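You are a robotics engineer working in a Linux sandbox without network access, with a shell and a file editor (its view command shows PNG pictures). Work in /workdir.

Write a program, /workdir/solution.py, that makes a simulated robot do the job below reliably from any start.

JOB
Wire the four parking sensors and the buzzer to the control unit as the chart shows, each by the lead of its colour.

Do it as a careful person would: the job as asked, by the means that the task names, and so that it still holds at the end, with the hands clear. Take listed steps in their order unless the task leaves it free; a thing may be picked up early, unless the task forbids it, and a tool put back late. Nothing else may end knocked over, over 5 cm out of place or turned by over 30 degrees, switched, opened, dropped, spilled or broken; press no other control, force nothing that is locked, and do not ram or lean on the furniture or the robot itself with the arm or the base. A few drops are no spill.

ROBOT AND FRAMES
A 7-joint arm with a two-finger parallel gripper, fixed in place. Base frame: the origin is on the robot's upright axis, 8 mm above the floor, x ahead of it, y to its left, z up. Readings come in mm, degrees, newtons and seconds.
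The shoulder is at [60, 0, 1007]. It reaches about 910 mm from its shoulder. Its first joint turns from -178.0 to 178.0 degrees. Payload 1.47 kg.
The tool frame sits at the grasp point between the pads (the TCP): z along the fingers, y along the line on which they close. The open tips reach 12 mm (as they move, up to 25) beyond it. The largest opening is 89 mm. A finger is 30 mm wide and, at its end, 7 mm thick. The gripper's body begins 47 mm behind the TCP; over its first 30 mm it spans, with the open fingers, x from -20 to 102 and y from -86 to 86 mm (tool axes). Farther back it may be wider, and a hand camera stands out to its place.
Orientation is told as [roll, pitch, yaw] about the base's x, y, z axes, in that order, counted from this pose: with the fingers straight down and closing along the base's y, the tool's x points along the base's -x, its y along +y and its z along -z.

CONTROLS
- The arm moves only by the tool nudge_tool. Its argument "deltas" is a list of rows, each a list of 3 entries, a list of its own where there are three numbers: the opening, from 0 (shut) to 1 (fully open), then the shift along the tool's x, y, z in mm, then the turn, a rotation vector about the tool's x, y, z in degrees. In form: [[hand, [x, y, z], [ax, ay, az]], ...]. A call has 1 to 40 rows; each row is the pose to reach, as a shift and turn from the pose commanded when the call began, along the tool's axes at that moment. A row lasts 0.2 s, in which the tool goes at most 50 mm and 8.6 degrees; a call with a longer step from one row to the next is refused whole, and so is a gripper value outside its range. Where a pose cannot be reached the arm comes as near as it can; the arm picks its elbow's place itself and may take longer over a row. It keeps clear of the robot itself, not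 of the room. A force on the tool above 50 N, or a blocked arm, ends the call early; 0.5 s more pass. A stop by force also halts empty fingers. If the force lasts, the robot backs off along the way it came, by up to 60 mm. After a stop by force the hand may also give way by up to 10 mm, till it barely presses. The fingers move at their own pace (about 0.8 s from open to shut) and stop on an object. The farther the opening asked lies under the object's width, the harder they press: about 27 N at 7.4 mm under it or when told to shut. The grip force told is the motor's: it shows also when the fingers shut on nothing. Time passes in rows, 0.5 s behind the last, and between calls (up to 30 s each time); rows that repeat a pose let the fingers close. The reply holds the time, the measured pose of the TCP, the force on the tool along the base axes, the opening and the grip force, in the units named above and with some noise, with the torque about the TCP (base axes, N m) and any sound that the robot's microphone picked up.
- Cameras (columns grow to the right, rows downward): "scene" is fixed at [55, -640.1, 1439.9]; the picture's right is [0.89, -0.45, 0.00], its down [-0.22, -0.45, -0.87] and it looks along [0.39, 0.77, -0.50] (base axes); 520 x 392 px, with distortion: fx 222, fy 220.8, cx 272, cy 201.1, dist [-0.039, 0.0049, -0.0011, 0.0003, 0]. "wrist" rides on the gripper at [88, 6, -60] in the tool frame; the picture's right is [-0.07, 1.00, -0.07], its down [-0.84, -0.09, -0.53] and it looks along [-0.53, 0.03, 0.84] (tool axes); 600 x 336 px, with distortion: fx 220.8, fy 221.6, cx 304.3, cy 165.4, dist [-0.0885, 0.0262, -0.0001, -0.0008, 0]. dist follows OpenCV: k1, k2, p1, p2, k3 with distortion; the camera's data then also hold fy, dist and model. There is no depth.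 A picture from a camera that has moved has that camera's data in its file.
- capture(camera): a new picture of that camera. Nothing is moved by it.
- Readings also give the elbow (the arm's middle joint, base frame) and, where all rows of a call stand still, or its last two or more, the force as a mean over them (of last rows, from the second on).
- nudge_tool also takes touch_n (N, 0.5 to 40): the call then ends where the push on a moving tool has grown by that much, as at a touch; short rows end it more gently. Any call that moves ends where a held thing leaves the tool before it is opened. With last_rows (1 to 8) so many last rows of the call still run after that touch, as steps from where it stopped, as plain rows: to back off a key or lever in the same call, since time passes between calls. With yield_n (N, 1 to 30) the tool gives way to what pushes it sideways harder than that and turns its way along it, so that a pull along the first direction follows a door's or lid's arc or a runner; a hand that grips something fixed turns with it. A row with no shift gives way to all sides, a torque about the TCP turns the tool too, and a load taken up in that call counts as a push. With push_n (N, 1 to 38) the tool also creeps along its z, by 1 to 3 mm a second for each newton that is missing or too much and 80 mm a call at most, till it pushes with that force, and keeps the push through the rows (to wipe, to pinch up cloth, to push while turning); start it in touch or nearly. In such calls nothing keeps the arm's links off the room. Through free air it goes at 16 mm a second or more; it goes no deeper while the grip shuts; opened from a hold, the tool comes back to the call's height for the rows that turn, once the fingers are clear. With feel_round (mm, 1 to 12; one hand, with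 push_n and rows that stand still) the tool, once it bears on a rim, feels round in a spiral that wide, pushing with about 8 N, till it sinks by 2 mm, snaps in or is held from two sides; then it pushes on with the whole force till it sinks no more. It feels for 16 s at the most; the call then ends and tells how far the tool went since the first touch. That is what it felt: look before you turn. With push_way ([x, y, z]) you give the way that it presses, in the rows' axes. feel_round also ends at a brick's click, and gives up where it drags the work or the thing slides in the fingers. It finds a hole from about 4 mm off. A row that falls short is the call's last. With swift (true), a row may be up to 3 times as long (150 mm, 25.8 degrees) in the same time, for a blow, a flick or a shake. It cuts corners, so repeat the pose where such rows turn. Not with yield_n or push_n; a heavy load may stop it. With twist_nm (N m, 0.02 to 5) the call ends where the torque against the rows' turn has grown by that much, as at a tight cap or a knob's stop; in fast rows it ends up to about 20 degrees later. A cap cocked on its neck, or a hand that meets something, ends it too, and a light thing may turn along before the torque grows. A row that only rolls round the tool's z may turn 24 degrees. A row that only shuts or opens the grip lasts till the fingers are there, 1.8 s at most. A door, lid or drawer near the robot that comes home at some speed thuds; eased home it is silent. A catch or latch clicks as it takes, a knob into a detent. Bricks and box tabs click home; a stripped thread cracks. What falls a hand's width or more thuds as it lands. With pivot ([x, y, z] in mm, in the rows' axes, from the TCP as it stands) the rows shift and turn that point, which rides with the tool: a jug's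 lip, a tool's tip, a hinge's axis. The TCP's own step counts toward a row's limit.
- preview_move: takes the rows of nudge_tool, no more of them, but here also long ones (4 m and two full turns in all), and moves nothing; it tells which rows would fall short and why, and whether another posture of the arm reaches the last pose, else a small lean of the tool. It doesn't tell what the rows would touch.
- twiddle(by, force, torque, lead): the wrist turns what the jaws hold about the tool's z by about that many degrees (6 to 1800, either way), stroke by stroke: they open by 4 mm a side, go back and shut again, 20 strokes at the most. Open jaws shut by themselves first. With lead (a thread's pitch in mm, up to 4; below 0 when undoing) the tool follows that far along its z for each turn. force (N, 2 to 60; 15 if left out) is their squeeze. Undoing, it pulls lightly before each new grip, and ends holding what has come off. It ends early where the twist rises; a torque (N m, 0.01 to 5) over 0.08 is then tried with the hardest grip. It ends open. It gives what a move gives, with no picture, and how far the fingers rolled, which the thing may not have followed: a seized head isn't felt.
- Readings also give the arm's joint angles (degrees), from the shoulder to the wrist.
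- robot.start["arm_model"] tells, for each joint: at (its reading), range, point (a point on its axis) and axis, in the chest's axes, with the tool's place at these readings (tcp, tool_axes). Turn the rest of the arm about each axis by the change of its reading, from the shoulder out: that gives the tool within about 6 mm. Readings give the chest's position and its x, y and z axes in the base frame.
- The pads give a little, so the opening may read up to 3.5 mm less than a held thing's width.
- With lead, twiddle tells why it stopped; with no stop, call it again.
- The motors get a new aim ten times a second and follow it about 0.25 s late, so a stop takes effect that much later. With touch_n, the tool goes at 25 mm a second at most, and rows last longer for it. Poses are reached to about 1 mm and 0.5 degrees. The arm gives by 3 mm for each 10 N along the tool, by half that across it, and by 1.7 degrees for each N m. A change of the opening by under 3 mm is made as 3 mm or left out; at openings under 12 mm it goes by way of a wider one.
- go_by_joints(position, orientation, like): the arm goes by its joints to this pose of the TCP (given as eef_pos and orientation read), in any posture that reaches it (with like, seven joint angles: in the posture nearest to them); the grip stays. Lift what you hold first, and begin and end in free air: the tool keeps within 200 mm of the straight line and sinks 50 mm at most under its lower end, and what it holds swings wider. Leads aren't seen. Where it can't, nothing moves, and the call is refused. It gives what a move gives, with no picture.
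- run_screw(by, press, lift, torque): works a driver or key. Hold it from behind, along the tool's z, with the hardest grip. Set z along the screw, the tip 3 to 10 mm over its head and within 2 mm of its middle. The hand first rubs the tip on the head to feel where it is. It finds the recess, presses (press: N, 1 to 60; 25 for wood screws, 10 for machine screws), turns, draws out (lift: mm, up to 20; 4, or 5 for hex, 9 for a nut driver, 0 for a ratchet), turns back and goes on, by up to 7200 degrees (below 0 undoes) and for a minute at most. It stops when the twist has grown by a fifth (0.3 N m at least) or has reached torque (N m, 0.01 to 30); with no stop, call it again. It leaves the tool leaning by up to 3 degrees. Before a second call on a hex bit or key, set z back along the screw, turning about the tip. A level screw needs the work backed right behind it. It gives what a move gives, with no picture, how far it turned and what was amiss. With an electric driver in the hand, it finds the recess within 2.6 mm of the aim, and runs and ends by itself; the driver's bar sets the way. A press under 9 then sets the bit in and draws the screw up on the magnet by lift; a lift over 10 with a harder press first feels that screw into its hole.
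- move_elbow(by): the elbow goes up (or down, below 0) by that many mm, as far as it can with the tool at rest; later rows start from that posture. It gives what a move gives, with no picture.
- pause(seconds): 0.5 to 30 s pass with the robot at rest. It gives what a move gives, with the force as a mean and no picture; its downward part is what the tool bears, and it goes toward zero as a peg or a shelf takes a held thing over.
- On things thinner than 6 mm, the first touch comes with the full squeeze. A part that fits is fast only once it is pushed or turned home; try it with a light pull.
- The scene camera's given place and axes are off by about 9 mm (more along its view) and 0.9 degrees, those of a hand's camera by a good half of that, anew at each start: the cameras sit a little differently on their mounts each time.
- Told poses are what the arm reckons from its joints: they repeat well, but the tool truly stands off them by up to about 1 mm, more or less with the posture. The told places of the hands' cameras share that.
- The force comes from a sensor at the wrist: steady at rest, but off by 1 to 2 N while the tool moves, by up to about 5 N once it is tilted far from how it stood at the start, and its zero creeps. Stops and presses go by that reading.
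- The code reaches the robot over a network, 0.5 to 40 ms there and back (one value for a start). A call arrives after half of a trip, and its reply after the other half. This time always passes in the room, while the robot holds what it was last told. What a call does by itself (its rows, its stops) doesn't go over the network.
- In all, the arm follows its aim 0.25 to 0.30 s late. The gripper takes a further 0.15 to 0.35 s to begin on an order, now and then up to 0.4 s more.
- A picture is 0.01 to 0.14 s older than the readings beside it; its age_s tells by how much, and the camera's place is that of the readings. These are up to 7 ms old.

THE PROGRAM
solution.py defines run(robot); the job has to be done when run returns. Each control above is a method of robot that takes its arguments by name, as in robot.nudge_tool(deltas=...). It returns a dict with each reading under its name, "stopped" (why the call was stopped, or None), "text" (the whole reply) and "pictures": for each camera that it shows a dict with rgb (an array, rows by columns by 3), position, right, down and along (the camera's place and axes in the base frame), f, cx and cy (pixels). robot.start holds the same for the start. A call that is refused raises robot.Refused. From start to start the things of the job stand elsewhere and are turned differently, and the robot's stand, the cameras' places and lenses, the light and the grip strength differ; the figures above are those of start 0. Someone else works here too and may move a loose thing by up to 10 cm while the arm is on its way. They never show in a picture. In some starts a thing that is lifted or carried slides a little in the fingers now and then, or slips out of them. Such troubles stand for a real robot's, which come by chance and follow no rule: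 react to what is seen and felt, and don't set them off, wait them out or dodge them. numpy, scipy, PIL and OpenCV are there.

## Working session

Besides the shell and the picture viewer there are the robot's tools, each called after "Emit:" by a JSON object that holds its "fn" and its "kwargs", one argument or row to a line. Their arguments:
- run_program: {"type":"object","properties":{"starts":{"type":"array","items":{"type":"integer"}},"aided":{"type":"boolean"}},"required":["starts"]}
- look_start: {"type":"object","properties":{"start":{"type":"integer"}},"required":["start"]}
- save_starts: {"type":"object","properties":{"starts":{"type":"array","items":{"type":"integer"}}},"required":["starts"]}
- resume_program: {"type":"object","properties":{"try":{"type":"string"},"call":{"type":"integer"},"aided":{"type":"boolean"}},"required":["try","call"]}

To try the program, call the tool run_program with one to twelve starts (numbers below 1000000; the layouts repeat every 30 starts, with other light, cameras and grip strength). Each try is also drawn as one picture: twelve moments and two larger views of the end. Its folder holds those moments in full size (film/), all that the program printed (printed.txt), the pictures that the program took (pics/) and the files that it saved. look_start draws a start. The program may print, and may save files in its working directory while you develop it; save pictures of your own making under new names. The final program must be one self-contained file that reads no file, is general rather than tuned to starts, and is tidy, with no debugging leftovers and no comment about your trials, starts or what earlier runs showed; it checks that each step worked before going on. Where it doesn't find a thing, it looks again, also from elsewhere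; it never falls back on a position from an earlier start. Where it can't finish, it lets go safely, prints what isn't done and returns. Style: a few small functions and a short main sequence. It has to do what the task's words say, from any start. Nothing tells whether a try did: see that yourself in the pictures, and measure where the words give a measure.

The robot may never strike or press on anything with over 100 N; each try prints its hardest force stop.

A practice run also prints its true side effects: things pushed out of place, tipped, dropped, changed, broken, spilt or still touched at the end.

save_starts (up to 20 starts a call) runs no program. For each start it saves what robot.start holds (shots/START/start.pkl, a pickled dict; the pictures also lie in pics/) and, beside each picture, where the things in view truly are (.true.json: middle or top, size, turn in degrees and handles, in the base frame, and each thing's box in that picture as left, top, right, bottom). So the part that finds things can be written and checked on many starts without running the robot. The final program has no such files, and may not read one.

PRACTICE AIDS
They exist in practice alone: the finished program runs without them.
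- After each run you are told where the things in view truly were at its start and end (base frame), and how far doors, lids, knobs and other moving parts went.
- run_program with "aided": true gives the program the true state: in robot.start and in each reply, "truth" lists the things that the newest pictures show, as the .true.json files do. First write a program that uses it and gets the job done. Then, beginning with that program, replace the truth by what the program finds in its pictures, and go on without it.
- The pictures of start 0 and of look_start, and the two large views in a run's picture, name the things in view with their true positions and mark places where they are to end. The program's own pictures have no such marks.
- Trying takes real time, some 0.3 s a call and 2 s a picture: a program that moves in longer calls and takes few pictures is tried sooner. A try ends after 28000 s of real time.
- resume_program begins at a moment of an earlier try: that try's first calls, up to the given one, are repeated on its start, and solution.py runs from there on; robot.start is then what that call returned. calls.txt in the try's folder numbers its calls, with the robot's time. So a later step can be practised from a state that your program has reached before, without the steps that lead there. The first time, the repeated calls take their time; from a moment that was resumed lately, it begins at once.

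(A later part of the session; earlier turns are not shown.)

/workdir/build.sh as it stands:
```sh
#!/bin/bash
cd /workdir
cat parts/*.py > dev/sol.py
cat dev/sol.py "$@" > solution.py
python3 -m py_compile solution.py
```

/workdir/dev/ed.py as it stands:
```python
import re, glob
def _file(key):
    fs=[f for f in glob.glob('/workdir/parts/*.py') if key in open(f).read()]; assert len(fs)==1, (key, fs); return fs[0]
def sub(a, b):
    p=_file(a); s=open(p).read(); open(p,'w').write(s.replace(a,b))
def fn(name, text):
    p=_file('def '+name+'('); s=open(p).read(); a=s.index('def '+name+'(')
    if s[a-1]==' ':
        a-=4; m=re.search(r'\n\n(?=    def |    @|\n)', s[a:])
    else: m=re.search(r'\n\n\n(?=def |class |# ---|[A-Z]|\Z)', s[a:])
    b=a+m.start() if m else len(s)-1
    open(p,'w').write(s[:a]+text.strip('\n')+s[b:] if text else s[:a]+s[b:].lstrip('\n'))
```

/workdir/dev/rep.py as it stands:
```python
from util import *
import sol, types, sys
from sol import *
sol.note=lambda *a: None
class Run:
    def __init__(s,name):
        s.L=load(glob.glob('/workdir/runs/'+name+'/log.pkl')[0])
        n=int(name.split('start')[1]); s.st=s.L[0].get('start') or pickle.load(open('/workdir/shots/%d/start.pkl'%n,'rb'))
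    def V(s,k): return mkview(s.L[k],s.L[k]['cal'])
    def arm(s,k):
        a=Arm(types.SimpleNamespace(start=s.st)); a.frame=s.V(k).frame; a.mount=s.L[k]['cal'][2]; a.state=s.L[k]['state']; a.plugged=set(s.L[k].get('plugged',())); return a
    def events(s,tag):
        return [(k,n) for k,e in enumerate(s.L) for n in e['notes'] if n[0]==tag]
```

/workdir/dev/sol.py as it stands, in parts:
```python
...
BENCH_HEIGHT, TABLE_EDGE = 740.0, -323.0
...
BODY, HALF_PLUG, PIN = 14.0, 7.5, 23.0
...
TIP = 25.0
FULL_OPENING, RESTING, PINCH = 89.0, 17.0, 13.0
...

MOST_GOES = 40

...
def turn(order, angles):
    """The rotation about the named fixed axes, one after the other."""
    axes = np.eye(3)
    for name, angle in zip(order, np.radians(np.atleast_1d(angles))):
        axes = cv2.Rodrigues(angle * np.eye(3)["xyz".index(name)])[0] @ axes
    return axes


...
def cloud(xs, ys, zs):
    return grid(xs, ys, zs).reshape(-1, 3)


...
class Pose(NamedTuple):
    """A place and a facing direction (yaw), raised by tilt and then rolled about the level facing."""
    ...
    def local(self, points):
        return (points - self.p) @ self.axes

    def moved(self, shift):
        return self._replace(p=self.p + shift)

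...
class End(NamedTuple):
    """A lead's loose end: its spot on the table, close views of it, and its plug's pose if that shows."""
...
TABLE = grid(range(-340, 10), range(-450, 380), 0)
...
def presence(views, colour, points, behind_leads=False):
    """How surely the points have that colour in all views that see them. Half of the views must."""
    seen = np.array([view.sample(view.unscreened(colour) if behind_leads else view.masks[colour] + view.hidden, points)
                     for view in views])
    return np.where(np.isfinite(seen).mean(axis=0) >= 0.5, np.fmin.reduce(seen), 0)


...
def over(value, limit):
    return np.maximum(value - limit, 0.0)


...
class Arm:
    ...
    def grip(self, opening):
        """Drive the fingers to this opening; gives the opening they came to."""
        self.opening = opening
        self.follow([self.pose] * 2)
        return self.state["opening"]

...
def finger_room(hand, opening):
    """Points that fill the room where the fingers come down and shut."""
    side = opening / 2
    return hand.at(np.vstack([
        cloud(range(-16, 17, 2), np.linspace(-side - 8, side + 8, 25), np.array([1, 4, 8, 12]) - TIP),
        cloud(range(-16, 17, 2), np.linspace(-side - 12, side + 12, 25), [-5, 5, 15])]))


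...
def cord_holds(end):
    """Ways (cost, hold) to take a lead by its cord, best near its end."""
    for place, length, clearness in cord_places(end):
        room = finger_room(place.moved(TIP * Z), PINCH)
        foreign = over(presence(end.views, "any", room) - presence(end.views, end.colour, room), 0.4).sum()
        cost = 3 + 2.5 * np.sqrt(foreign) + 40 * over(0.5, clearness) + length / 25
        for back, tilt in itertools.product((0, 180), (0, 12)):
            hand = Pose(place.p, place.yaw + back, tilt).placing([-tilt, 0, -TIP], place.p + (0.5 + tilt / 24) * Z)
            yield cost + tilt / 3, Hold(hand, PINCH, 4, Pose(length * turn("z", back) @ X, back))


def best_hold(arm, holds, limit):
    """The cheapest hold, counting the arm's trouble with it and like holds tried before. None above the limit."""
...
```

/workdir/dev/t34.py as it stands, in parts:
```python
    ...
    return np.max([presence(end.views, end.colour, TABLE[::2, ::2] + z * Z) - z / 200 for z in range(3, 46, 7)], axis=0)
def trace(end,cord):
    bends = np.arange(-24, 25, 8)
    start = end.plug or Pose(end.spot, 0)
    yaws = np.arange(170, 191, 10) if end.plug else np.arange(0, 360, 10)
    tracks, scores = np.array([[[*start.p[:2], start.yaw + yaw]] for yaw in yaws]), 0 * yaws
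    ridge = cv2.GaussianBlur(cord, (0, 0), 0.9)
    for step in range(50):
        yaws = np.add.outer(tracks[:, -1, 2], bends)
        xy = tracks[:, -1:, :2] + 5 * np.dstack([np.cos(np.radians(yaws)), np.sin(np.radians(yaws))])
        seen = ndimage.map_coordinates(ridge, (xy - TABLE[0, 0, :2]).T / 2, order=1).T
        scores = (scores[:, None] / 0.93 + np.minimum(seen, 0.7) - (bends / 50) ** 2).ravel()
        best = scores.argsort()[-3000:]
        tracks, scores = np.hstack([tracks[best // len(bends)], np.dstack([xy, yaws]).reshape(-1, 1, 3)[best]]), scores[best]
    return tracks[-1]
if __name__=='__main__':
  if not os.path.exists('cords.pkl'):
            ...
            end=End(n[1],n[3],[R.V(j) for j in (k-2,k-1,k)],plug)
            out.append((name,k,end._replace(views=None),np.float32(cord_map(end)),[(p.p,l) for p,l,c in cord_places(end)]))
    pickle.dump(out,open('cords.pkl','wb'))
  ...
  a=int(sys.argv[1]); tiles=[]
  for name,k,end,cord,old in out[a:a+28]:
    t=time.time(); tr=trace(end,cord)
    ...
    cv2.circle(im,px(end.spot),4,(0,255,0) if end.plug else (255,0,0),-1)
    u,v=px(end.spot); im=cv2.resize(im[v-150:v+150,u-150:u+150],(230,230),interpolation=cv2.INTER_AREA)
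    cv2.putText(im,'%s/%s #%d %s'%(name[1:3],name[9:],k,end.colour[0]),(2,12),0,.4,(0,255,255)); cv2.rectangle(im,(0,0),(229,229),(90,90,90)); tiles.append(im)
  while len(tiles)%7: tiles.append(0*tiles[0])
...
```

View /workdir/v/a.png

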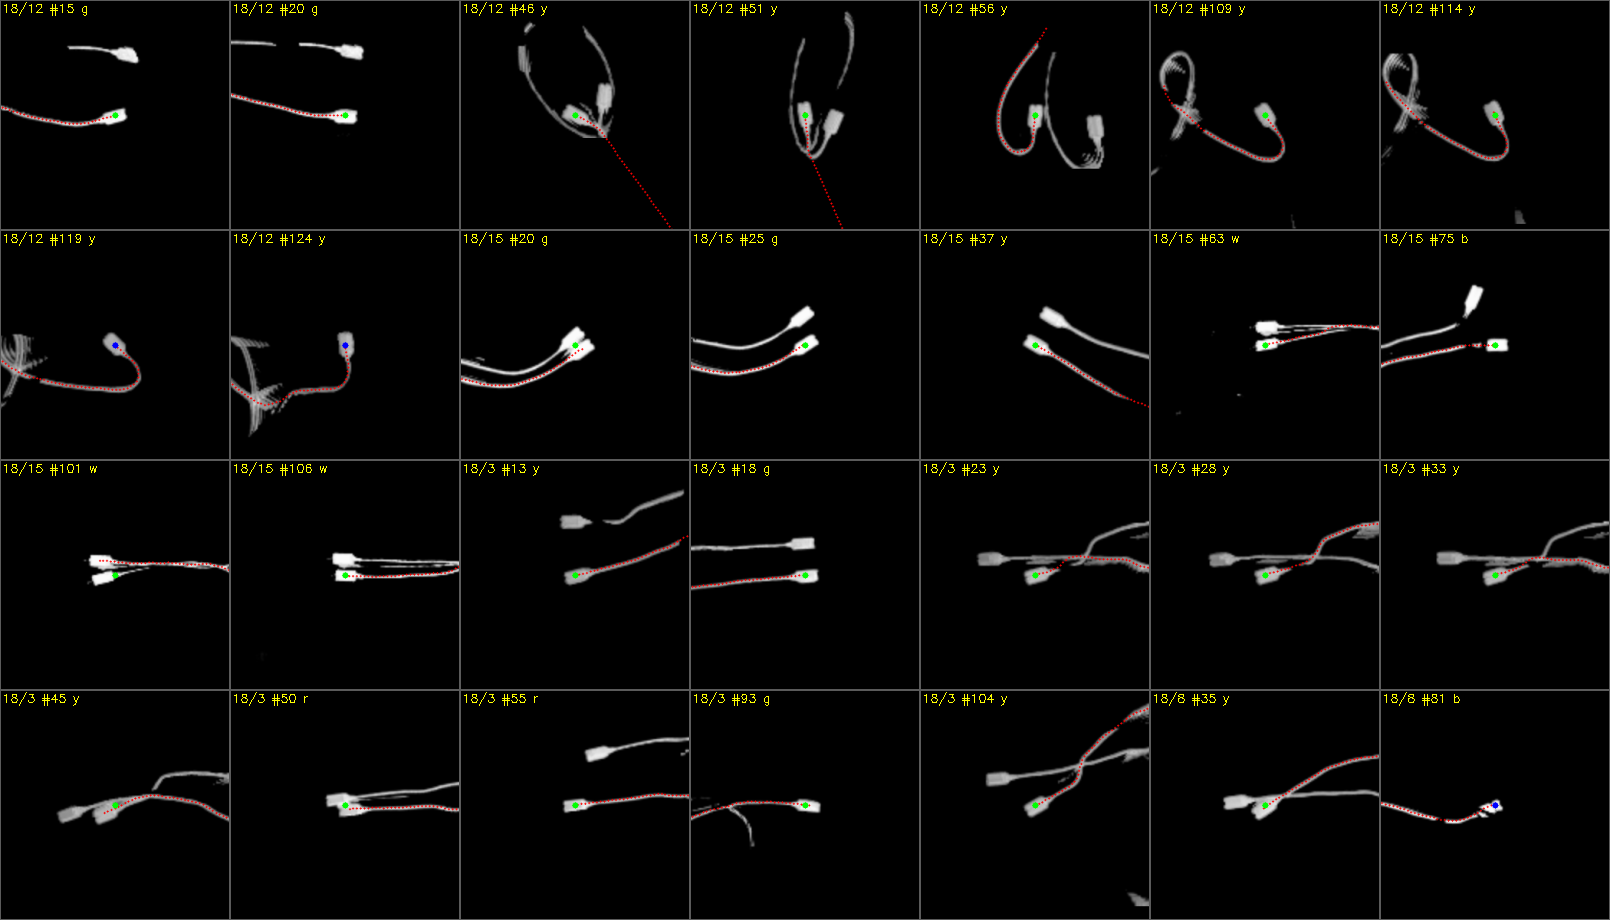

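```bash
cd /workdir/dev; sed -i 's/np.minimum(seen, 0.7) - (bends \/ 50) \*\* 2/np.minimum(seen, 0.7) ** 0.7 - (bends \/ 55) ** 2/; s/bends = np.arange(-24, 25, 8)/bends = np.array([-32, -18, -7, 0, 7, 18, 32])/' t34.py; sed -i "s/for name,k,end,cord,old in out\[a:a+28\]/for name,k,end,cord,old in ([o for o in out if o[0] in ('021_start12','021_start13') or o[0]=='018_start12' and o[1] in (46,51)]+[o for o in out if o[2].plug is None and o[0] not in ('021_start12','021_start13')])[a:a+35]/" t34.py; python3 t34.py 0
```

```text
153
0.07921862602233887/workdir/dev/t34.py:15: RuntimeWarning: invalid value encountered in power
  scores = (scores[:, None] / 0.93 + np.minimum(seen, 0.7) ** 0.7 - (bends / 55) ** 2).ravel()
```

View /workdir/v/a.png

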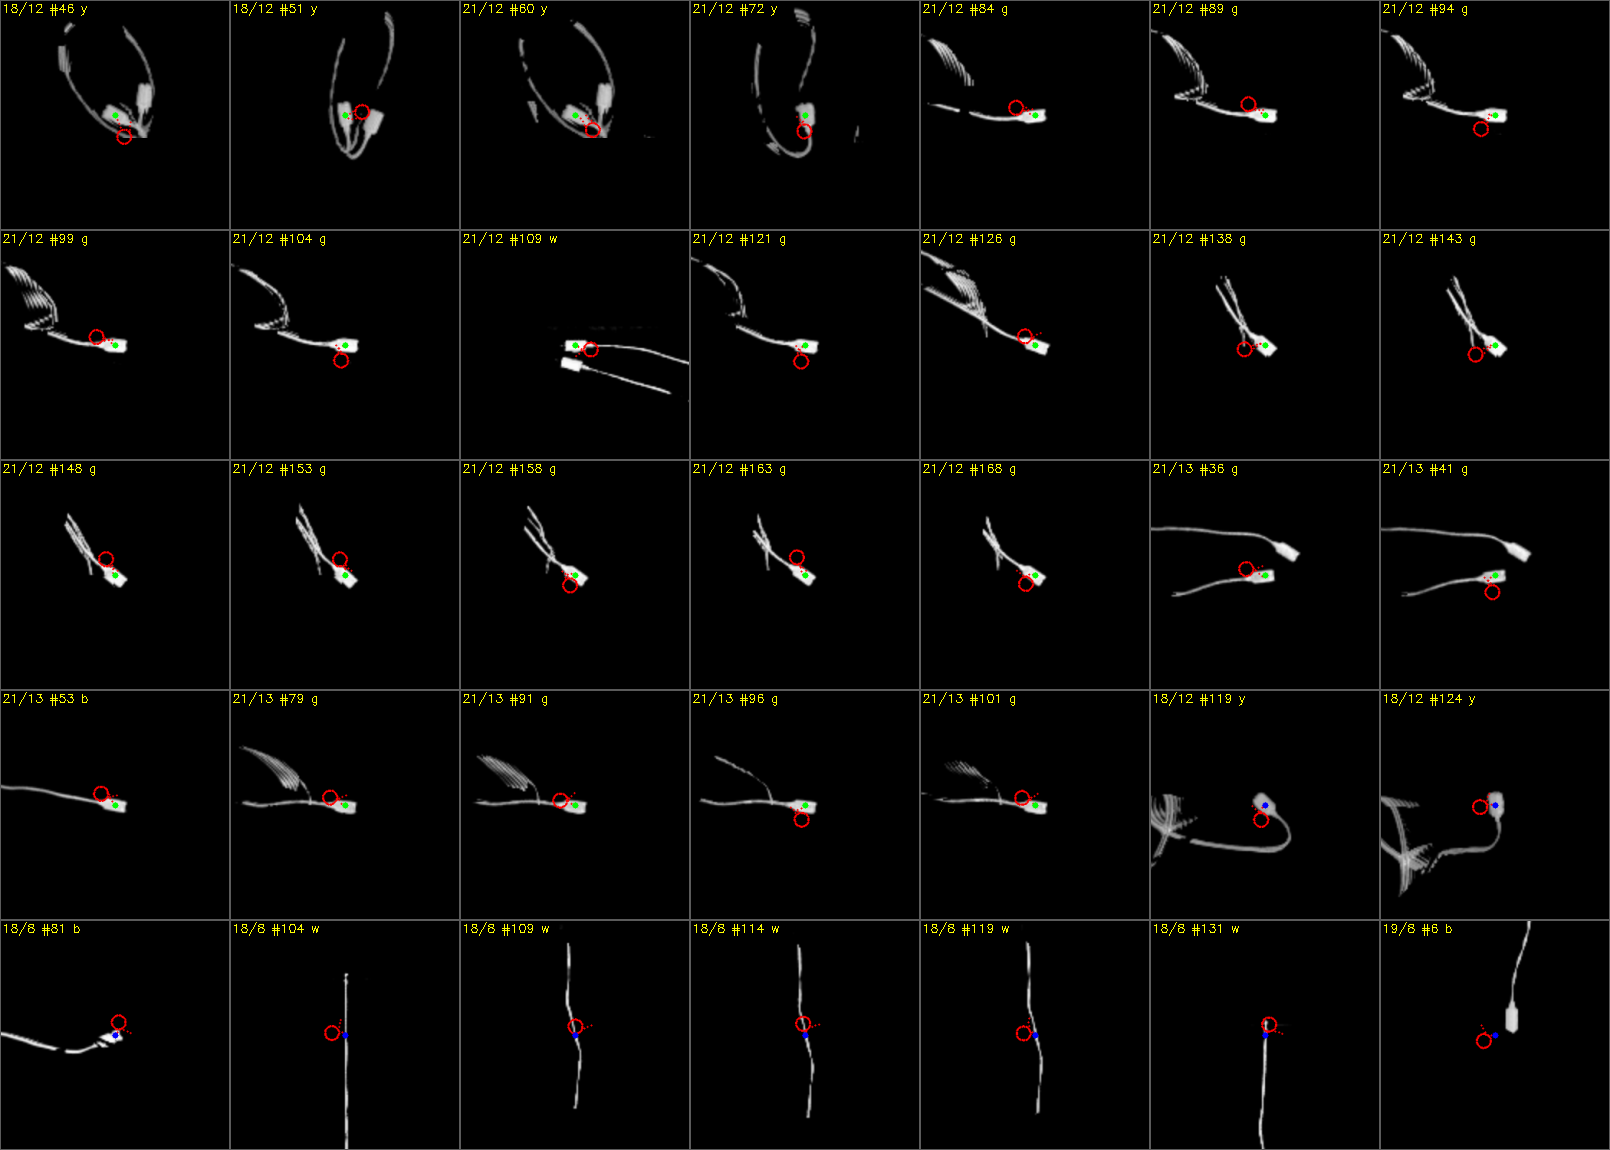

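```bash
cd /workdir/dev; python3 - <<'EOF'
s=open('t34.py').read()
a=s.index('def trace'); b=s.index("if __name__")
s=s[:a]+'''def trace(end,cord):
    starts = cloud(0, 0, end.plug.yaw + np.arange(170, 191, 10)) if end.plug else cloud(*2 * [range(-30, 31, 4)], range(0, 360, 15))
    tracks, scores = starts[:, None] + (end.plug.p if end.plug else end.spot) * [1, 1, 0], -np.hypot(*starts.T[:2]) / 8
    ridge, bends = np.sqrt(cv2.GaussianBlur(cord, (0, 0), 0.8).clip(0, 0.7)), np.array([-32, -18, -7, 0, 7, 18, 32])
    for step in range(50):
        yaws = np.add.outer(tracks[:, -1, 2], bends)
        xy = tracks[:, -1:, :2] + 5 * np.dstack([np.cos(np.radians(yaws)), np.sin(np.radians(yaws))])
        seen = ndimage.map_coordinates(ridge, (xy - TABLE[0, 0, :2]).T / 2, order=1).T
        scores = (scores[:, None] / 0.93 + seen - (bends / 50) ** 2).ravel()
        best = scores.argsort()[-3000:]
        tracks, scores = np.hstack([tracks[best // len(bends)], np.dstack([xy, yaws]).reshape(-1, 1, 3)[best]]), scores[best]
    return tracks[-1]
'''+s[b:]
s=s.replace('(230,230)','(190,190)').replace('(229,229)','(189,189)')
open('t34.py','w').write(s)
EOF
python3 t34.py 0
```

```text
153
0.10251593589782715
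```

View /workdir/v/a.png

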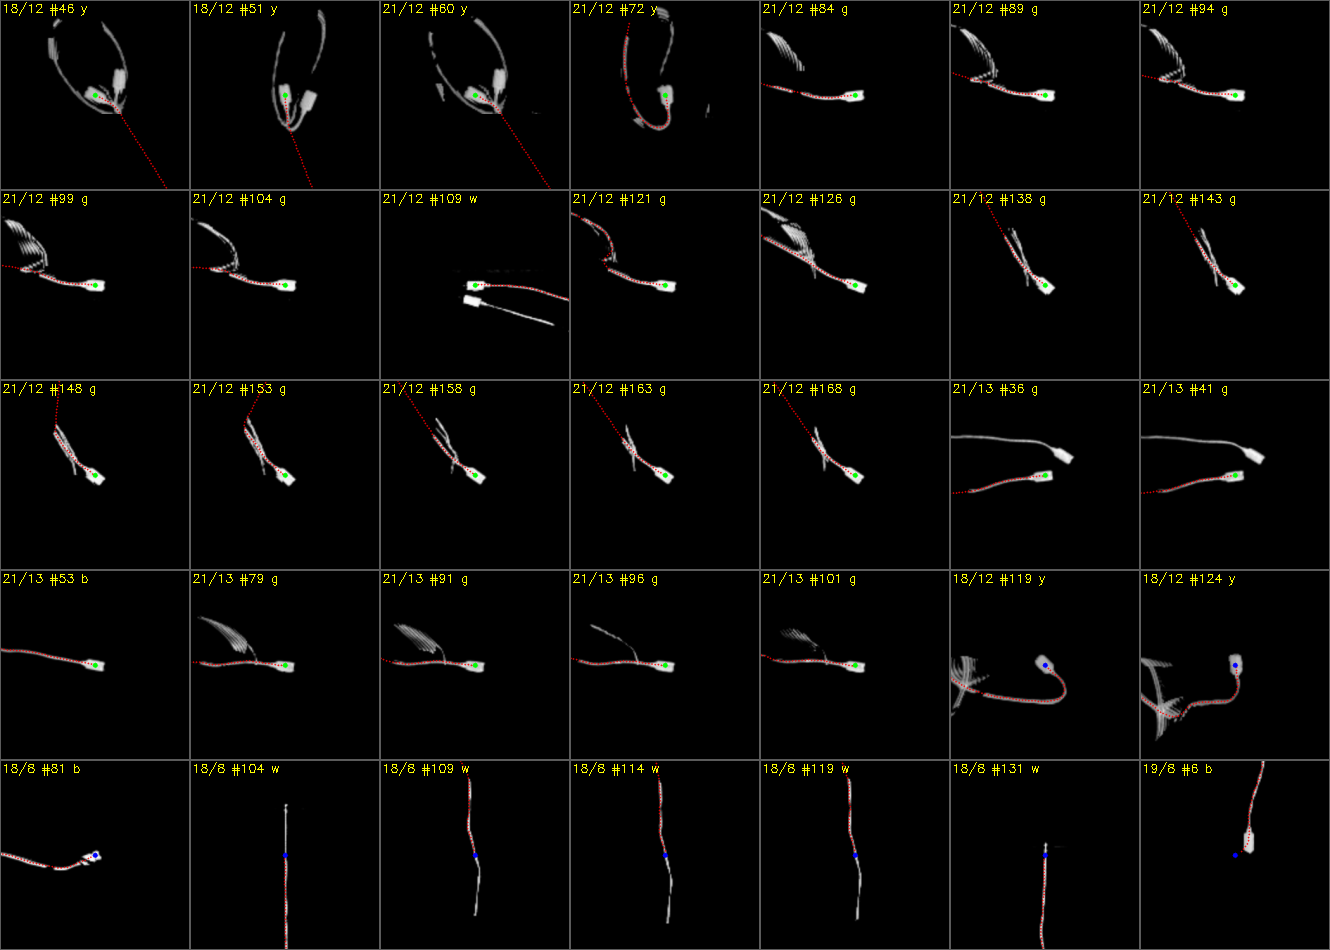

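```bash
cd /workdir/dev; python3 - <<'EOF'
from ed import *
fn('cord_places','''
def trace_cord(end, ridge):
    """Points along the smoothest track from the lead's end over a map of its colour; it keeps on at crossings."""
    if end.plug:
        starts = cloud(*end.plug.p[:2], end.plug.yaw + np.array([170, 180, 190]))
    else:
        starts = end.spot + cloud(range(-30, 31, 4), range(-30, 31, 4), range(0, 360, 15))
    tracks, scores = starts[:, None], -np.linalg.norm((starts - end.spot)[:, :2], axis=1) / 8
    bends = np.array([-32, -18, -7, 0, 7, 18, 32])
    for _ in range(50):
        yaws = np.add.outer(tracks[:, -1, 2], bends)
        places = tracks[:, -1:, :2] + 5 * np.dstack([np.cos(np.radians(yaws)), np.sin(np.radians(yaws))])
        seen = ndimage.map_coordinates(ridge, (places - TABLE[0, 0, :2]).T / 2, order=1).T
        scores = (1.075 * scores[:, None] + np.sqrt(seen.clip(0, 0.7)) - (bends / 50) ** 2).ravel()
        best = scores.argsort()[-3000:]
        tracks = np.hstack([tracks[best // len(bends)], np.dstack([places, yaws]).reshape(-1, 1, 3)[best]])
        scores = scores[best]
    return tracks[-1] * [1, 1, 0]


def cord_lengths(end, ridge):
    """For each cell of a map of the lead's colour, the length of cord from there to its end."""
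    length = np.float32(8 * np.linalg.norm(TABLE[::2, ::2] - end.spot, axis=-1))
    toll = np.float32(16 - 14 * ((ndimage.maximum_filter(ridge, 5) > 0.2) | (length < 8 * PIN)))
    for shape in (cv2.MORPH_CROSS, cv2.MORPH_RECT) * 100:
        length = np.minimum(length, cv2.erode(length, cv2.getStructuringElement(shape, (3, 3))) + toll)
    return length


def cord_places(end):
    """Poses along the lead's cord, facing its end, with the length to that end and a cost for doubt."""
    table = TABLE[::2, ::2]
    cord = np.max([presence(end.views, end.colour, table + z * Z) - z / 200 for z in range(3, 46, 7)], axis=0)
    ridge = cv2.GaussianBlur(cord, (0, 0), 0.75)
    length, track = cord_lengths(end, ridge), trace_cord(end, ridge)
    yaws = np.arange(0, 180, 10)
    lines = np.array([cloud(range(-7, 8, 2), 0, 0) @ turn("z", yaw).T for yaw in yaws])[..., :2]
    crest = ridge > np.maximum(0.9 * ndimage.maximum_filter(ridge, 3), 0.3)
    for i, j in np.argwhere(crest & (length > 36) & (length < 330) & (table[..., 0] > TABLE_EDGE))[::3]:
        along = ndimage.map_coordinates(cord, (lines + [i, j]).T, order=1).mean(axis=0)
        behind, ahead = ndimage.map_coordinates(length, (lines[along.argmax(), [2, -3]] + [i, j]).T, order=1)
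        doubt = 40 * over(0.5, along.max()) + 9 * (np.linalg.norm(track - table[i, j], axis=1).min() > 4)
        yield Pose(table[i, j], yaws[along.argmax()] + 180 * (ahead > behind)), length[i, j], doubt
''')
sub('''    for place, length, clearness in cord_places(end):
        room = finger_room(place.moved(TIP * Z), PINCH)
        foreign = over(presence(end.views, "any", room) - presence(end.views, end.colour, room), 0.4).sum()
        cost = 3 + 2.5 * np.sqrt(foreign) + 40 * over(0.5, clearness) + length / 25
''','''    for place, length, doubt in cord_places(end):
        room = finger_room(place.moved(TIP * Z), PINCH)
        own = presence(end.views, end.colour, room) * np.where(abs(place.local(room)[:, 1]) < 6, 1, 0.5)
        cost = 3 + 2.5 * np.sqrt(over(presence(end.views, "any", room) - own, 0.3).sum()) + doubt + length / 25
''')
sub('MOST_GOES = 40','MOST_GOES = 60')
EOF
cd ..; ./build.sh dev/h_log.py; cd dev; cat > t35.py <<'EOF'
from rep import *
for name in sys.argv[1:]:
    R=Run(name)
    for k,n in R.events('CONNECT'):
        if not any(m[0]=='pinch' for m in R.L[k]['notes']): continue
        plug=Pose(*n[4]) if isinstance(n[4],tuple) else None
        arm=R.arm(k); end=End(n[1],n[3],[R.V(j) for j in (k-2,k-1,k)],plug); res=[]
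        for ways in (cord_holds,side_holds,front_holds,end_holds) if plug else (cord_holds,):
            got=[]; sol.note=lambda *a: got.append(a)
            h=best_hold(arm,ways(end),60)
            res.append('%s %.0f %s'%(ways.__name__[:1],got[-1][1],h and (np.round(h.hand.p[:2]).astype(int).tolist(),round(h.hand.yaw),round(h.grip.p[0]))))
        print(name[9:],k,n[1][0],n[3][:2],*res,sep=' | ')
EOF
python3 t35.py 021_start12 021_start13
```

```text
12 | 60 | y | [-20. 102.] | c 17 ([-124, 118], 220, -114) | s 409 None | f 180 None | e 18 ([-34, 105], -17, 3)
12 | 72 | y | [-74.  90.] | c 13 ([-138, 26], 0, 248) | s 467 None | f 2 ([-84, 90], 7, 4) | e 3 ([-77, 105], -83, 3)
12 | 84 | g | [ -22. -162.] | c 25 ([-80, -256], 30, 296) | s 359 None | f 300 None | e 14 ([-35, -168], 18, 3)
12 | 89 | g | [ -16. -166.] | c 18 ([-68, -250], 20, 106) | s 373 None | f 398 None | e 16 ([-33, -162], -15, 7)
12 | 94 | g | [ -16. -166.] | c 18 ([-80, -258], 30, 120) | s 371 None | f 396 None | e 16 ([-34, -162], -15, 7)
12 | 99 | g | [ -16. -166.] | c 20 ([-106, -286], 60, 144) | s 375 None | f 398 None | e 16 ([-33, -162], -15, 7)
12 | 104 | g | [ -16. -168.] | c 17 ([-96, -274], 60, 128) | s 369 None | f 400 None | e 17 ([-34, -165], -3, 7)
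12 | 109 | w | [-298.    8.] | c 5 ([-296, 66], 270, 58) | s 16 ([-298, 17], -90, 4) | f 34 ([-295, 1], 90, 4) | e 4 ([-295, 8], -180, -9)
12 | 121 | g | [ -18. -170.] | c 10 ([-82, -256], 20, 128) | s 303 None | f 406 None | e 11 ([-31, -167], -8, 3)
12 | 126 | g | [ -28. -184.] | c 10 ([-82, -288], 60, 104) | s 150 None | f 336 None | e 9 ([-33, -180], -20, -1)
12 | 138 | g | [ -40. -218.] | c 9 ([-74, -256], 40, 38) | s 26 ([-51, -226], 50, 2) | f 462 None | e 5 ([-48, -212], -40, -1)
12 | 143 | g | [ -40. -218.] | c 9 ([-76, -258], 40, 40) | s 28 ([-47, -221], 50, 4) | f 462 None | e 5 ([-47, -212], -40, -1)
12 | 148 | g | [ -38. -216.] | c 9 ([-76, -260], 40, 44) | s 39 ([-44, -219], 51, 4) | f 480 None | e 6 ([-47, -207], -39, 3)
12 | 153 | g | [ -38. -214.] | c 8 ([-80, -256], 30, 42) | s 20 ([-43, -216], 47, 4) | f 538 None | e 13 ([-45, -208], -31, -1)
12 | 158 | g | [ -36. -204.] | c 9 ([-96, -268], 40, 64) | s 10 ([-42, -207], 54, 4) | f 440 None | e 13 ([-41, -201], -24, -1)
12 | 163 | g | [ -32. -198.] | c 8 ([-66, -246], 40, 48) | s 10 ([-39, -204], 55, 4) | f 451 None | e 42 ([-48, -193], -23, 7)
12 | 168 | g | [ -32. -198.] | c 8 ([-70, -248], 40, 50) | s 9 ([-39, -203], 55, 4) | f 452 None | e 42 ([-48, -193], -23, 7)
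13 | 36 | g | [ -38. -192.] | c 14 ([-86, -190], 60, 62) | s 126 None | f 145 None | e 15 ([-42, -198], 19, -1)
13 | 41 | g | [ -38. -194.] | c 15 ([-88, -198], 70, 64) | s 126 None | f 144 None | e 15 ([-42, -198], 19, -1)
13 | 53 | b | [-240.  -88.] | c 18 ([-249, -136], 260, -42) | s 8 ([-238, -96], 79, 4) | f 0 ([-239, -80], 259, 4) | e 2 ([-230, -91], 169, -1)
13 | 79 | g | [ -38. -198.] | c 16 ([-96, -294], 60, 96) | s 46 ([-42, -211], 82, 2) | f 213 None | e 14 ([-46, -195], -20, -1)
13 | 91 | g | [ -38. -198.] | c 16 ([-94, -304], 60, 106) | s 46 ([-42, -211], 82, 2) | f 212 None | e 14 ([-46, -195], -20, -1)
13 | 96 | g | [ -38. -198.] | c 21 ([-96, -302], 70, 174) | s 41 ([-42, -211], 82, 2) | f 215 None | e 13 ([-47, -197], -8, -1)
13 | 101 | g | [ -38. -196.] | c 21 ([-84, -282], 70, 128) | s 21 ([-42, -208], 81, 2) | f 224 None | e 11 ([-46, -194], -9, -1)
```

Emit:
{"fn": "run_program", "kwargs": {
  "starts": [17,19,20,21,22,24,25,27,28,29],
  "aided": true
}}

```text
start 17: the program ran to its end; ended at 947 s after 575 calls; force stops 0; side effects: none; picture: runs/022_start17/film.png
truly, at the start (base frame, mm): red lead middle [701.0, 72.0, 748.0]; red plug middle [536.0, 40.0, 751.0], turned -179.0 degrees; red plug middle [590.0, -44.0, 752.0], turned -155.0 degrees; yellow lead middle [657.0, 35.0, 747.0]; yellow plug middle [595.0, -112.0, 751.0], turned 72.0 degrees; yellow plug middle [635.0, -123.0, 751.0], turned 70.0 degrees; green lead middle [465.0, -293.0, 747.0]; green plug middle [546.0, -187.0, 751.0], turned 173.0 degrees; green plug middle [556.0, -148.0, 751.0], turned -85.0 degrees; blue lead middle [237.0, -153.0, 745.0]; blue plug middle [371.0, -106.0, 751.0], turned -134.0 degrees; blue plug middle [408.0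, -187.0, 751.0], turned -96.0 degrees; white lead middle [626.0, -44.0, 750.0]; white plug middle [471.0, -71.0, 751.0], turned -130.0 degrees; white plug middle [483.0, -111.0, 751.0], turned -66.0 degrees
truly, at the end (base frame, mm): red lead middle [647.0, -17.0, 766.0]; red plug middle [638.0, -175.0, 789.0], turned -40.0 degrees; red plug middle [822.0, -16.0, 789.0], turned -139.0 degrees; yellow lead middle [583.0, -44.0, 758.0]; yellow plug middle [731.0, -94.0, 789.0], turned 174.0 degrees; yellow plug middle [590.0, -217.0, 789.0], turned 102.0 degrees; green lead middle [525.0, -214.0, 763.0]; green plug middle [429.0, -356.0, 789.0], turned -137.0 degrees; green plug middle [663.0, -154.0, 789.0], turned 140.0 degrees; blue lead middle [387.0, -254.0, 768.0]; blue plug middle [565.0, -238.0, 789.0], turned 44.0 degrees; blue plug middle [338.0, -435.0, 789.0], turned 38.0 degrees; white lead middle [589.0, -134.0, 771.0]; white plug middle [614.0, -196.0, 789.0], turned -140.0 degrees; white plug middle [497.0, -297.0, 789.0], turned 41.0 degrees
clock 946 {'CONNECT': 14, 'pinch': 4, 'lay': 4} 1120 s 68 cpu 224 MB

start 19: the program ran to its end; ended at 1000 s after 601 calls; force stops 0; side effects: none; picture: runs/022_start19/film.png
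truly, at the start (base frame, mm): red lead middle [535.0, 488.0, 747.0]; red plug middle [461.0, 369.0, 751.0], turned 163.0 degrees; red plug middle [496.0, 317.0, 751.0], turned 115.0 degrees; yellow lead middle [563.0, 364.0, 748.0]; yellow plug middle [574.0, 193.0, 751.0], turned 25.0 degrees; yellow plug middle [590.0, 225.0, 751.0], turned -23.0 degrees; green lead middle [608.0, -9.0, 747.0]; green plug middle [570.0, 132.0, 751.0], turned -38.0 degrees; green plug middle [603.0, 162.0, 751.0], turned 52.0 degrees; blue lead middle [474.0, 41.0, 748.0]; blue plug middle [458.0, 212.0, 752.0], turned -113.0 degrees; blue plug middle [502.0, 123.0, 751.0], turned 93.0 degrees; white lead middle [399.0, 497.0, 747.0]; white plug middle [372.0, 370.0, 751.0], turned -132.0 degrees; white plug middle [416.0, 320.0, 751.0], turned -133.0 degrees
truly, at the end (base frame, mm): red lead middle [491.0, 375.0, 761.0]; red plug middle [637.0, 282.0, 789.0], turned 161.0 degrees; red plug middle [622.0, 524.0, 789.0], turned -87.0 degrees; yellow lead middle [488.0, 328.0, 761.0]; yellow plug middle [641.0, 217.0, 789.0], turned -165.0 degrees; yellow plug middle [630.0, 404.0, 789.0], turned 178.0 degrees; green lead middle [597.0, 142.0, 773.0]; green plug middle [654.0, 5.0, 789.0], turned 92.0 degrees; green plug middle [635.0, 313.0, 789.0], turned -112.0 degrees; blue lead middle [539.0, 36.0, 765.0]; blue plug middle [643.0, 185.0, 789.0], turned -87.0 degrees; blue plug middle [662.0, -115.0, 789.0], turned 89.0 degrees; white lead middle [492.0, 181.0, 762.0]; white plug middle [649.0, 95.0, 788.0], turned -92.0 degrees; white plug middle [638.0, 249.0, 788.0], turned -106.0 degrees
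clock 999 {'CONNECT': 15, 'pinch': 5, 'lay': 5} 1178 s 75 cpu 224 MB

start 20: the program ran to its end; ended at 881 s after 539 calls; force stops 0; side effects: none; picture: runs/022_start20/film.png
truly, at the start (base frame, mm): red lead middle [28.0, 617.0, 747.0]; red plug middle [137.0, 542.0, 752.0], turned 120.0 degrees; red plug middle [205.0, 567.0, 752.0], turned 69.0 degrees; yellow lead middle [118.0, 641.0, 749.0]; yellow plug middle [167.0, 515.0, 752.0], turned -44.0 degrees; yellow plug middle [267.0, 545.0, 752.0], turned -29.0 degrees; green lead middle [483.0, 310.0, 748.0]; green plug middle [409.0, 417.0, 758.0], turned 157.0 degrees; green plug middle [376.0, 443.0, 753.0], turned 141.0 degrees; blue lead middle [263.0, 334.0, 747.0]; blue plug middle [217.0, 491.0, 752.0], turned -132.0 degrees; blue plug middle [257.0, 483.0, 752.0], turned -132.0 degrees; white lead middle [-48.0, 584.0, 749.0]; white plug middle [41.0, 453.0, 752.0], turned -120.0 degrees; white plug middle [75.0, 481.0, 752.0], turned -95.0 degrees
truly, at the end (base frame, mm): red lead middle [88.0, 593.0, 761.0]; red plug middle [267.0, 603.0, 790.0], turned 165.0 degrees; red plug middle [100.0, 778.0, 790.0], turned -46.0 degrees; yellow lead middle [138.0, 593.0, 759.0]; yellow plug middle [183.0, 691.0, 790.0], turned -104.0 degrees; yellow plug middle [312.0, 556.0, 790.0], turned -75.0 degrees; green lead middle [281.0, 445.0, 764.0]; green plug middle [459.0, 403.0, 789.0], turned 130.0 degrees; green plug middle [245.0, 626.0, 790.0], turned -58.0 degrees; blue lead middle [346.0, 368.0, 770.0]; blue plug middle [334.0, 534.0, 790.0], turned -62.0 degrees; blue plug middle [541.0, 316.0, 790.0], turned 130.0 degrees; white lead middle [229.0, 423.0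, 762.0]; white plug middle [397.0, 468.0, 790.0], turned 137.0 degrees; white plug middle [290.0, 580.0, 789.0], turned -133.0 degrees
clock 880 {'REFUSED': 1, 'CONNECT': 13, 'pinch': 3, 'lay': 3, 'TROUBLE': 1} 1020 s 65 cpu 223 MB

start 21: the program ran to its end; ended at 891 s after 533 calls; force stops 0; side effects: none; picture: runs/022_start21/film.png
truly, at the start (base frame, mm): red lead middle [607.0, -12.0, 753.0]; red plug middle [453.0, -76.0, 756.0], turned 11.0 degrees; red plug middle [566.0, -186.0, 757.0], turned -106.0 degrees; yellow lead middle [567.0, -136.0, 751.0]; yellow plug middle [435.0, -227.0, 756.0], turned 24.0 degrees; yellow plug middle [475.0, -238.0, 756.0], turned 136.0 degrees; green lead middle [229.0, -347.0, 752.0]; green plug middle [382.0, -304.0, 756.0], turned 101.0 degrees; green plug middle [389.0, -346.0, 756.0], turned 92.0 degrees; blue lead middle [241.0, -281.0, 752.0]; blue plug middle [356.0, -174.0, 756.0], turned -67.0 degrees; blue plug middle [381.0, -204.0, 756.0], turned -61.0 degrees; white lead middle [611.0, 100.0, 751.0]; white plug middle [464.0, 11.0, 756.0], turned 21.0 degrees; white plug middle [546.0, -35.0, 756.0], turned -123.0 degrees
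truly, at the end (base frame, mm): red lead middle [606.0, -69.0, 765.0]; red plug middle [552.0, -243.0, 793.0], turned 129.0 degrees; red plug middle [736.0, -85.0, 793.0], turned 96.0 degrees; yellow lead middle [608.0, -159.0, 768.0]; yellow plug middle [504.0, -285.0, 794.0], turned 118.0 degrees; yellow plug middle [646.0, -163.0, 794.0], turned 40.0 degrees; green lead middle [371.0, -265.0, 780.0]; green plug middle [342.0, -424.0, 794.0], turned 37.0 degrees; green plug middle [576.0, -222.0, 793.0], turned -72.0 degrees; blue lead middle [309.0, -287.0, 770.0]; blue plug middle [479.0, -306.0, 793.0], turned 35.0 degrees; blue plug middle [251.0, -502.0, 793.0], turned -43.0 degrees; white lead middle [373.0, -200.0, 765.0]; white plug middle [410.0, -365.0, 794.0], turned 44.0 degrees; white plug middle [528.0, -264.0, 793.0], turned 121.0 degrees
clock 890 {'CONNECT': 13, 'pinch': 3, 'lay': 3, 'MISS': 1} 1031 s 61 cpu 224 MB

start 22: the program ran to its end; ended at 1032 s after 641 calls; force stops 0; side effects: none; picture: runs/022_start22/film.png
truly, at the start (base frame, mm): red lead middle [623.0, 78.0, 737.0]; red plug middle [524.0, -48.0, 742.0], turned 68.0 degrees; red plug middle [561.0, -69.0, 742.0], turned -58.0 degrees; yellow lead middle [628.0, -120.0, 738.0]; yellow plug middle [493.0, -201.0, 742.0], turned -58.0 degrees; yellow plug middle [517.0, -221.0, 742.0], turned -81.0 degrees; green lead middle [296.0, -412.0, 737.0]; green plug middle [381.0, -262.0, 742.0], turned 106.0 degrees; green plug middle [406.0, -340.0, 742.0], turned -164.0 degrees; blue lead middle [261.0, -286.0, 739.0]; blue plug middle [356.0, -155.0, 743.0], turned -115.0 degrees; blue plug middle [348.0, -213.0, 742.0], turned -3.0 degrees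; white lead middle [593.0, -30.0, 740.0]; white plug middle [437.0, -23.0, 742.0], turned 120.0 degrees; white plug middle [442.0, -65.0, 742.0], turned 113.0 degrees
truly, at the end (base frame, mm): red lead middle [575.0, -74.0, 776.0]; red plug middle [588.0, -225.0, 779.0], turned 146.0 degrees; red plug middle [773.0, -68.0, 779.0], turned 40.0 degrees; yellow lead middle [558.0, -119.0, 761.0]; yellow plug middle [682.0, -146.0, 779.0], turned -147.0 degrees; yellow plug middle [539.0, -267.0, 779.0], turned 122.0 degrees; green lead middle [422.0, -220.0, 755.0]; green plug middle [612.0, -204.0, 779.0], turned 120.0 degrees; green plug middle [376.0, -404.0, 779.0], turned 39.0 degrees; blue lead middle [312.0, -280.0, 752.0]; blue plug middle [515.0, -287.0, 779.0], turned 38.0 degrees; blue plug middle [285.0, -482.0, 779.0], turned 37.0 degrees; white lead middle [508.0, -160.0, 779.0]; white plug middle [445.0, -346.0, 779.0], turned 44.0 degrees; white plug middle [564.0, -246.0, 779.0], turned 104.0 degrees
clock 1031 {'CONNECT': 16, 'pinch': 5, 'lay': 5, 'MISS': 1, 'TROUBLE': 1} 1195 s 75 cpu 224 MB

start 24: the program ran to its end; ended at 1870 s after 1323 calls; force stops 0; side effects: none; picture: runs/022_start24/film.png
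truly, at the start (base frame, mm): red lead middle [408.0, 307.0, 753.0]; red plug middle [476.0, 166.0, 756.0], turned -142.0 degrees; red plug middle [550.0, 214.0, 756.0], turned -155.0 degrees; yellow lead middle [340.0, 441.0, 751.0]; yellow plug middle [450.0, 302.0, 756.0], turned 134.0 degrees; yellow plug middle [466.0, 403.0, 756.0], turned -18.0 degrees; green lead middle [727.0, 45.0, 751.0]; green plug middle [618.0, 116.0, 756.0], turned -10.0 degrees; green plug middle [614.0, 169.0, 756.0], turned 24.0 degrees; blue lead middle [508.0, -85.0, 750.0]; blue plug middle [481.0, 75.0, 756.0], turned -17.0 degrees; blue plug middle [539.0, 66.0, 756.0], turned -13.0 degrees; white lead middle [179.0, 328.0, 751.0]; white plug middle [332.0, 198.0, 756.0], turned -159.0 degrees; white plug middle [278.0, 309.0, 756.0], turned -47.0 degrees
truly, at the end (base frame, mm): red lead middle [357.0, 415.0, 767.0]; red plug middle [359.0, 525.0, 793.0], turned -165.0 degrees; red plug middle [512.0, 335.0, 793.0], turned 133.0 degrees; yellow lead middle [339.0, 442.0, 751.0]; yellow plug middle [450.0, 302.0, 756.0], turned 67.0 degrees; yellow plug middle [466.0, 403.0, 756.0], turned -73.0 degrees; green lead middle [499.0, 166.0, 771.0]; green plug middle [491.0, 360.0, 794.0], turned 134.0 degrees; blue lead middle [561.0, 60.0, 763.0]; blue plug middle [572.0, 261.0, 793.0], turned 122.0 degrees; white lead middle [471.0, 167.0, 773.0]; white plug middle [531.0, 311.0, 793.0], turned 131.0 degrees
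Not done: no lead is plugged into D, sensor 2
clock 1869 {'CHART': 1, 'CONNECT': 60, 'pinch': 52, 'TROUBLE': 50, 'lay': 2} 1596 s 224 cpu 227 MB

start 25: the program ran to its end; ended at 1279 s after 746 calls; force stops 0; side effects: none; picture: runs/022_start25/film.png
truly, at the start (base frame, mm): red lead middle [694.0, 183.0, 736.0]; red plug middle [646.0, 51.0, 741.0], turned 161.0 degrees; red plug middle [645.0, 21.0, 741.0], turned -11.0 degrees; yellow lead middle [764.0, 53.0, 736.0]; yellow plug middle [637.0, -46.0, 741.0], turned -92.0 degrees; yellow plug middle [694.0, -69.0, 741.0], turned -102.0 degrees; green lead middle [421.0, -245.0, 736.0]; green plug middle [518.0, -142.0, 741.0], turned -88.0 degrees; green plug middle [583.0, -185.0, 741.0], turned -82.0 degrees; blue lead middle [368.0, -113.0, 736.0]; blue plug middle [496.0, -59.0, 741.0], turned -145.0 degrees; blue plug middle [523.0, -75.0, 741.0], turned 174.0 degrees; white lead middle [568.0, 140.0, 736.0]; white plug middle [443.0, 37.0, 741.0], turned -43.0 degrees; white plug middle [539.0, -14.0, 741.0], turned -147.0 degrees
truly, at the end (base frame, mm): red lead middle [681.0, 60.0, 767.0]; red plug middle [685.0, -87.0, 779.0], turned -133.0 degrees; red plug middle [850.0, 91.0, 779.0], turned -133.0 degrees; yellow lead middle [642.0, 37.0, 749.0]; yellow plug middle [768.0, 3.0, 779.0], turned 117.0 degrees; yellow plug middle [642.0, -134.0, 779.0], turned 130.0 degrees; green lead middle [554.0, -108.0, 754.0]; green plug middle [496.0, -289.0, 779.0], turned 45.0 degrees; green plug middle [707.0, -63.0, 779.0], turned -145.0 degrees; blue lead middle [453.0, -181.0, 752.0]; blue plug middle [415.0, -378.0, 778.0], turned -131.0 degrees; blue plug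 middle [620.0, -158.0, 779.0], turned 39.0 degrees; white lead middle [516.0, -50.0, 749.0]; white plug middle [558.0, -224.0, 779.0], turned 174.0 degrees; white plug middle [663.0, -111.0, 779.0], turned -131.0 degrees
clock 1278 {'CONNECT': 21, 'TROUBLE': 3, 'pinch': 9, 'lay': 8} 1454 s 101 cpu 225 MB

start 27: the program ran to its end; ended at 857 s after 526 calls; force stops 0; side effects: none; picture: runs/022_start27/film.png
truly, at the start (base frame, mm): red lead middle [597.0, 90.0, 748.0]; red plug middle [559.0, -60.0, 753.0], turned 28.0 degrees; red plug middle [599.0, -73.0, 753.0], turned 94.0 degrees; yellow lead middle [655.0, -55.0, 748.0]; yellow plug middle [586.0, -203.0, 753.0], turned -142.0 degrees; yellow plug middle [628.0, -205.0, 753.0], turned 42.0 degrees; green lead middle [397.0, -402.0, 748.0]; green plug middle [451.0, -323.0, 753.0], turned -87.0 degrees; green plug middle [493.0, -254.0, 754.0], turned 18.0 degrees; blue lead middle [350.0, -302.0, 749.0]; blue plug middle [405.0, -195.0, 753.0], turned -73.0 degrees; blue plug middle [498.0, -187.0, 753.0], turned -39.0 degrees; white lead middle [522.0, -90.0, 749.0]; white plug middle [372.0, -135.0, 753.0], turned -154.0 degrees; white plug middle [387.0, -174.0, 753.0], turned -153.0 degrees
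truly, at the end (base frame, mm): red lead middle [600.0, -62.0, 766.0]; red plug middle [651.0, -204.0, 790.0], turned 144.0 degrees; red plug middle [803.0, -15.0, 791.0], turned -132.0 degrees; yellow lead middle [569.0, -96.0, 762.0]; yellow plug middle [728.0, -109.0, 791.0], turned 145.0 degrees; yellow plug middle [611.0, -254.0, 790.0], turned 59.0 degrees; green lead middle [524.0, -270.0, 783.0]; green plug middle [478.0, -420.0, 791.0], turned 51.0 degrees; green plug middle [671.0, -179.0, 790.0], turned -59.0 degrees; blue lead middle [390.0, -312.0, 762.0]; blue plug middle [591.0, -279.0, 791.0], turned 51.0 degrees; blue plug middle [403.0, -514.0, 791.0], turned -22.0 degrees; white lead middle [547.0, -158.0, 769.0]; white plug middle [534.0, -350.0, 791.0], turned 54.0 degrees; white plug middle [631.0, -229.0, 791.0], turned 31.0 degrees
clock 856 {'CONNECT': 13, 'pinch': 3, 'lay': 3} 1035 s 63 cpu 226 MB

start 28: the program ran to its end; ended at 1068 s after 665 calls; force stops 0; side effects: none; picture: runs/022_start28/film.png
truly, at the start (base frame, mm): red lead middle [691.0, 7.0, 755.0]; red plug middle [560.0, -36.0, 757.0], turned -149.0 degrees; red plug middle [542.0, -77.0, 756.0], turned -79.0 degrees; yellow lead middle [674.0, 4.0, 753.0]; yellow plug middle [577.0, -151.0, 756.0], turned -113.0 degrees; yellow plug middle [694.0, -140.0, 756.0], turned 175.0 degrees; green lead middle [349.0, -246.0, 752.0]; green plug middle [458.0, -130.0, 756.0], turned -51.0 degrees; green plug middle [487.0, -163.0, 756.0], turned 95.0 degrees; blue lead middle [363.0, -263.0, 753.0]; blue plug middle [514.0, -216.0, 756.0], turned -168.0 degrees; blue plug middle [524.0, -254.0, 756.0], turned -76.0 degrees; white lead middle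 [555.0, 64.0, 751.0]; white plug middle [477.0, -16.0, 756.0], turned -161.0 degrees; white plug middle [443.0, -76.0, 756.0], turned 103.0 degrees
truly, at the end (base frame, mm): red lead middle [657.0, -29.0, 774.0]; red plug middle [805.0, -31.0, 794.0], turned 44.0 degrees; red plug middle [630.0, -197.0, 794.0], turned -129.0 degrees; yellow lead middle [589.0, -52.0, 763.0]; yellow plug middle [584.0, -242.0, 794.0], turned -156.0 degrees; yellow plug middle [719.0, -113.0, 794.0], turned 53.0 degrees; green lead middle [466.0, -207.0, 769.0]; green plug middle [653.0, -176.0, 794.0], turned 175.0 degrees; green plug middle [430.0, -389.0, 794.0], turned 41.0 degrees; blue lead middle [390.0, -272.0, 768.0]; blue plug middle [343.0, -472.0, 794.0], turned 38.0 degrees; blue plug middle [560.0, -264.0, 793.0], turned -53.0 degrees; white lead middle [452.0, -166.0, 769.0]; white plug middle [607.0, -220.0, 793.0], turned 134.0 degrees; white plug middle [495.0, -327.0, 794.0], turned 51.0 degrees
clock 1067 {'CONNECT': 18, 'pinch': 4, 'lay': 4, 'TROUBLE': 4} 1168 s 85 cpu 225 MB

start 29: the program ran to its end; ended at 901 s after 566 calls; force stops 0; side effects: none; picture: runs/022_start29/film.png
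truly, at the start (base frame, mm): red lead middle [339.0, 500.0, 746.0]; red plug middle [273.0, 374.0, 751.0], turned -145.0 degrees; red plug middle [344.0, 341.0, 751.0], turned -99.0 degrees; yellow lead middle [330.0, 382.0, 745.0]; yellow plug middle [378.0, 230.0, 750.0], turned 43.0 degrees; yellow plug middle [416.0, 248.0, 750.0], turned 85.0 degrees; green lead middle [421.0, -16.0, 745.0]; green plug middle [418.0, 162.0, 750.0], turned 52.0 degrees; green plug middle [448.0, 112.0, 750.0], turned -140.0 degrees; blue lead middle [332.0, 20.0, 745.0]; blue plug middle [318.0, 199.0, 750.0], turned 120.0 degrees; blue plug middle [358.0, 144.0, 750.0], turned -140.0 degrees; white lead middle [188.0, 393.0, 744.0]; white plug middle [264.0, 252.0, 750.0], turned -152.0 degrees; white plug middle [298.0, 277.0, 750.0], turned -147.0 degrees
truly, at the end (base frame, mm): red lead middle [330.0, 410.0, 760.0]; red plug middle [483.0, 313.0, 787.0], turned 153.0 degrees; red plug middle [459.0, 554.0, 787.0], turned -173.0 degrees; yellow lead middle [337.0, 320.0, 759.0]; yellow plug middle [489.0, 249.0, 787.0], turned -176.0 degrees; yellow plug middle [471.0, 435.0, 788.0], turned -157.0 degrees; green lead middle [371.0, 173.0, 767.0]; green plug middle [480.0, 344.0, 788.0], turned -115.0 degrees; green plug middle [509.0, 37.0, 787.0], turned 92.0 degrees; blue lead middle [391.0, 60.0, 762.0]; blue plug middle [492.0, 217.0, 788.0], turned -89.0 degrees; blue plug middle [521.0, -82.0, 787.0], turned 93.0 degrees; white lead middle [357.0, 246.0, 761.0]; white plug middle [501.0, 126.0, 787.0], turned -99.0 degrees; white plug middle [486.0, 281.0, 787.0], turned 174.0 degrees
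clock 900 {'CONNECT': 13, 'pinch': 3, 'lay': 3, 'TROUBLE': 1} 1088 s 65 cpu 224 MB
```

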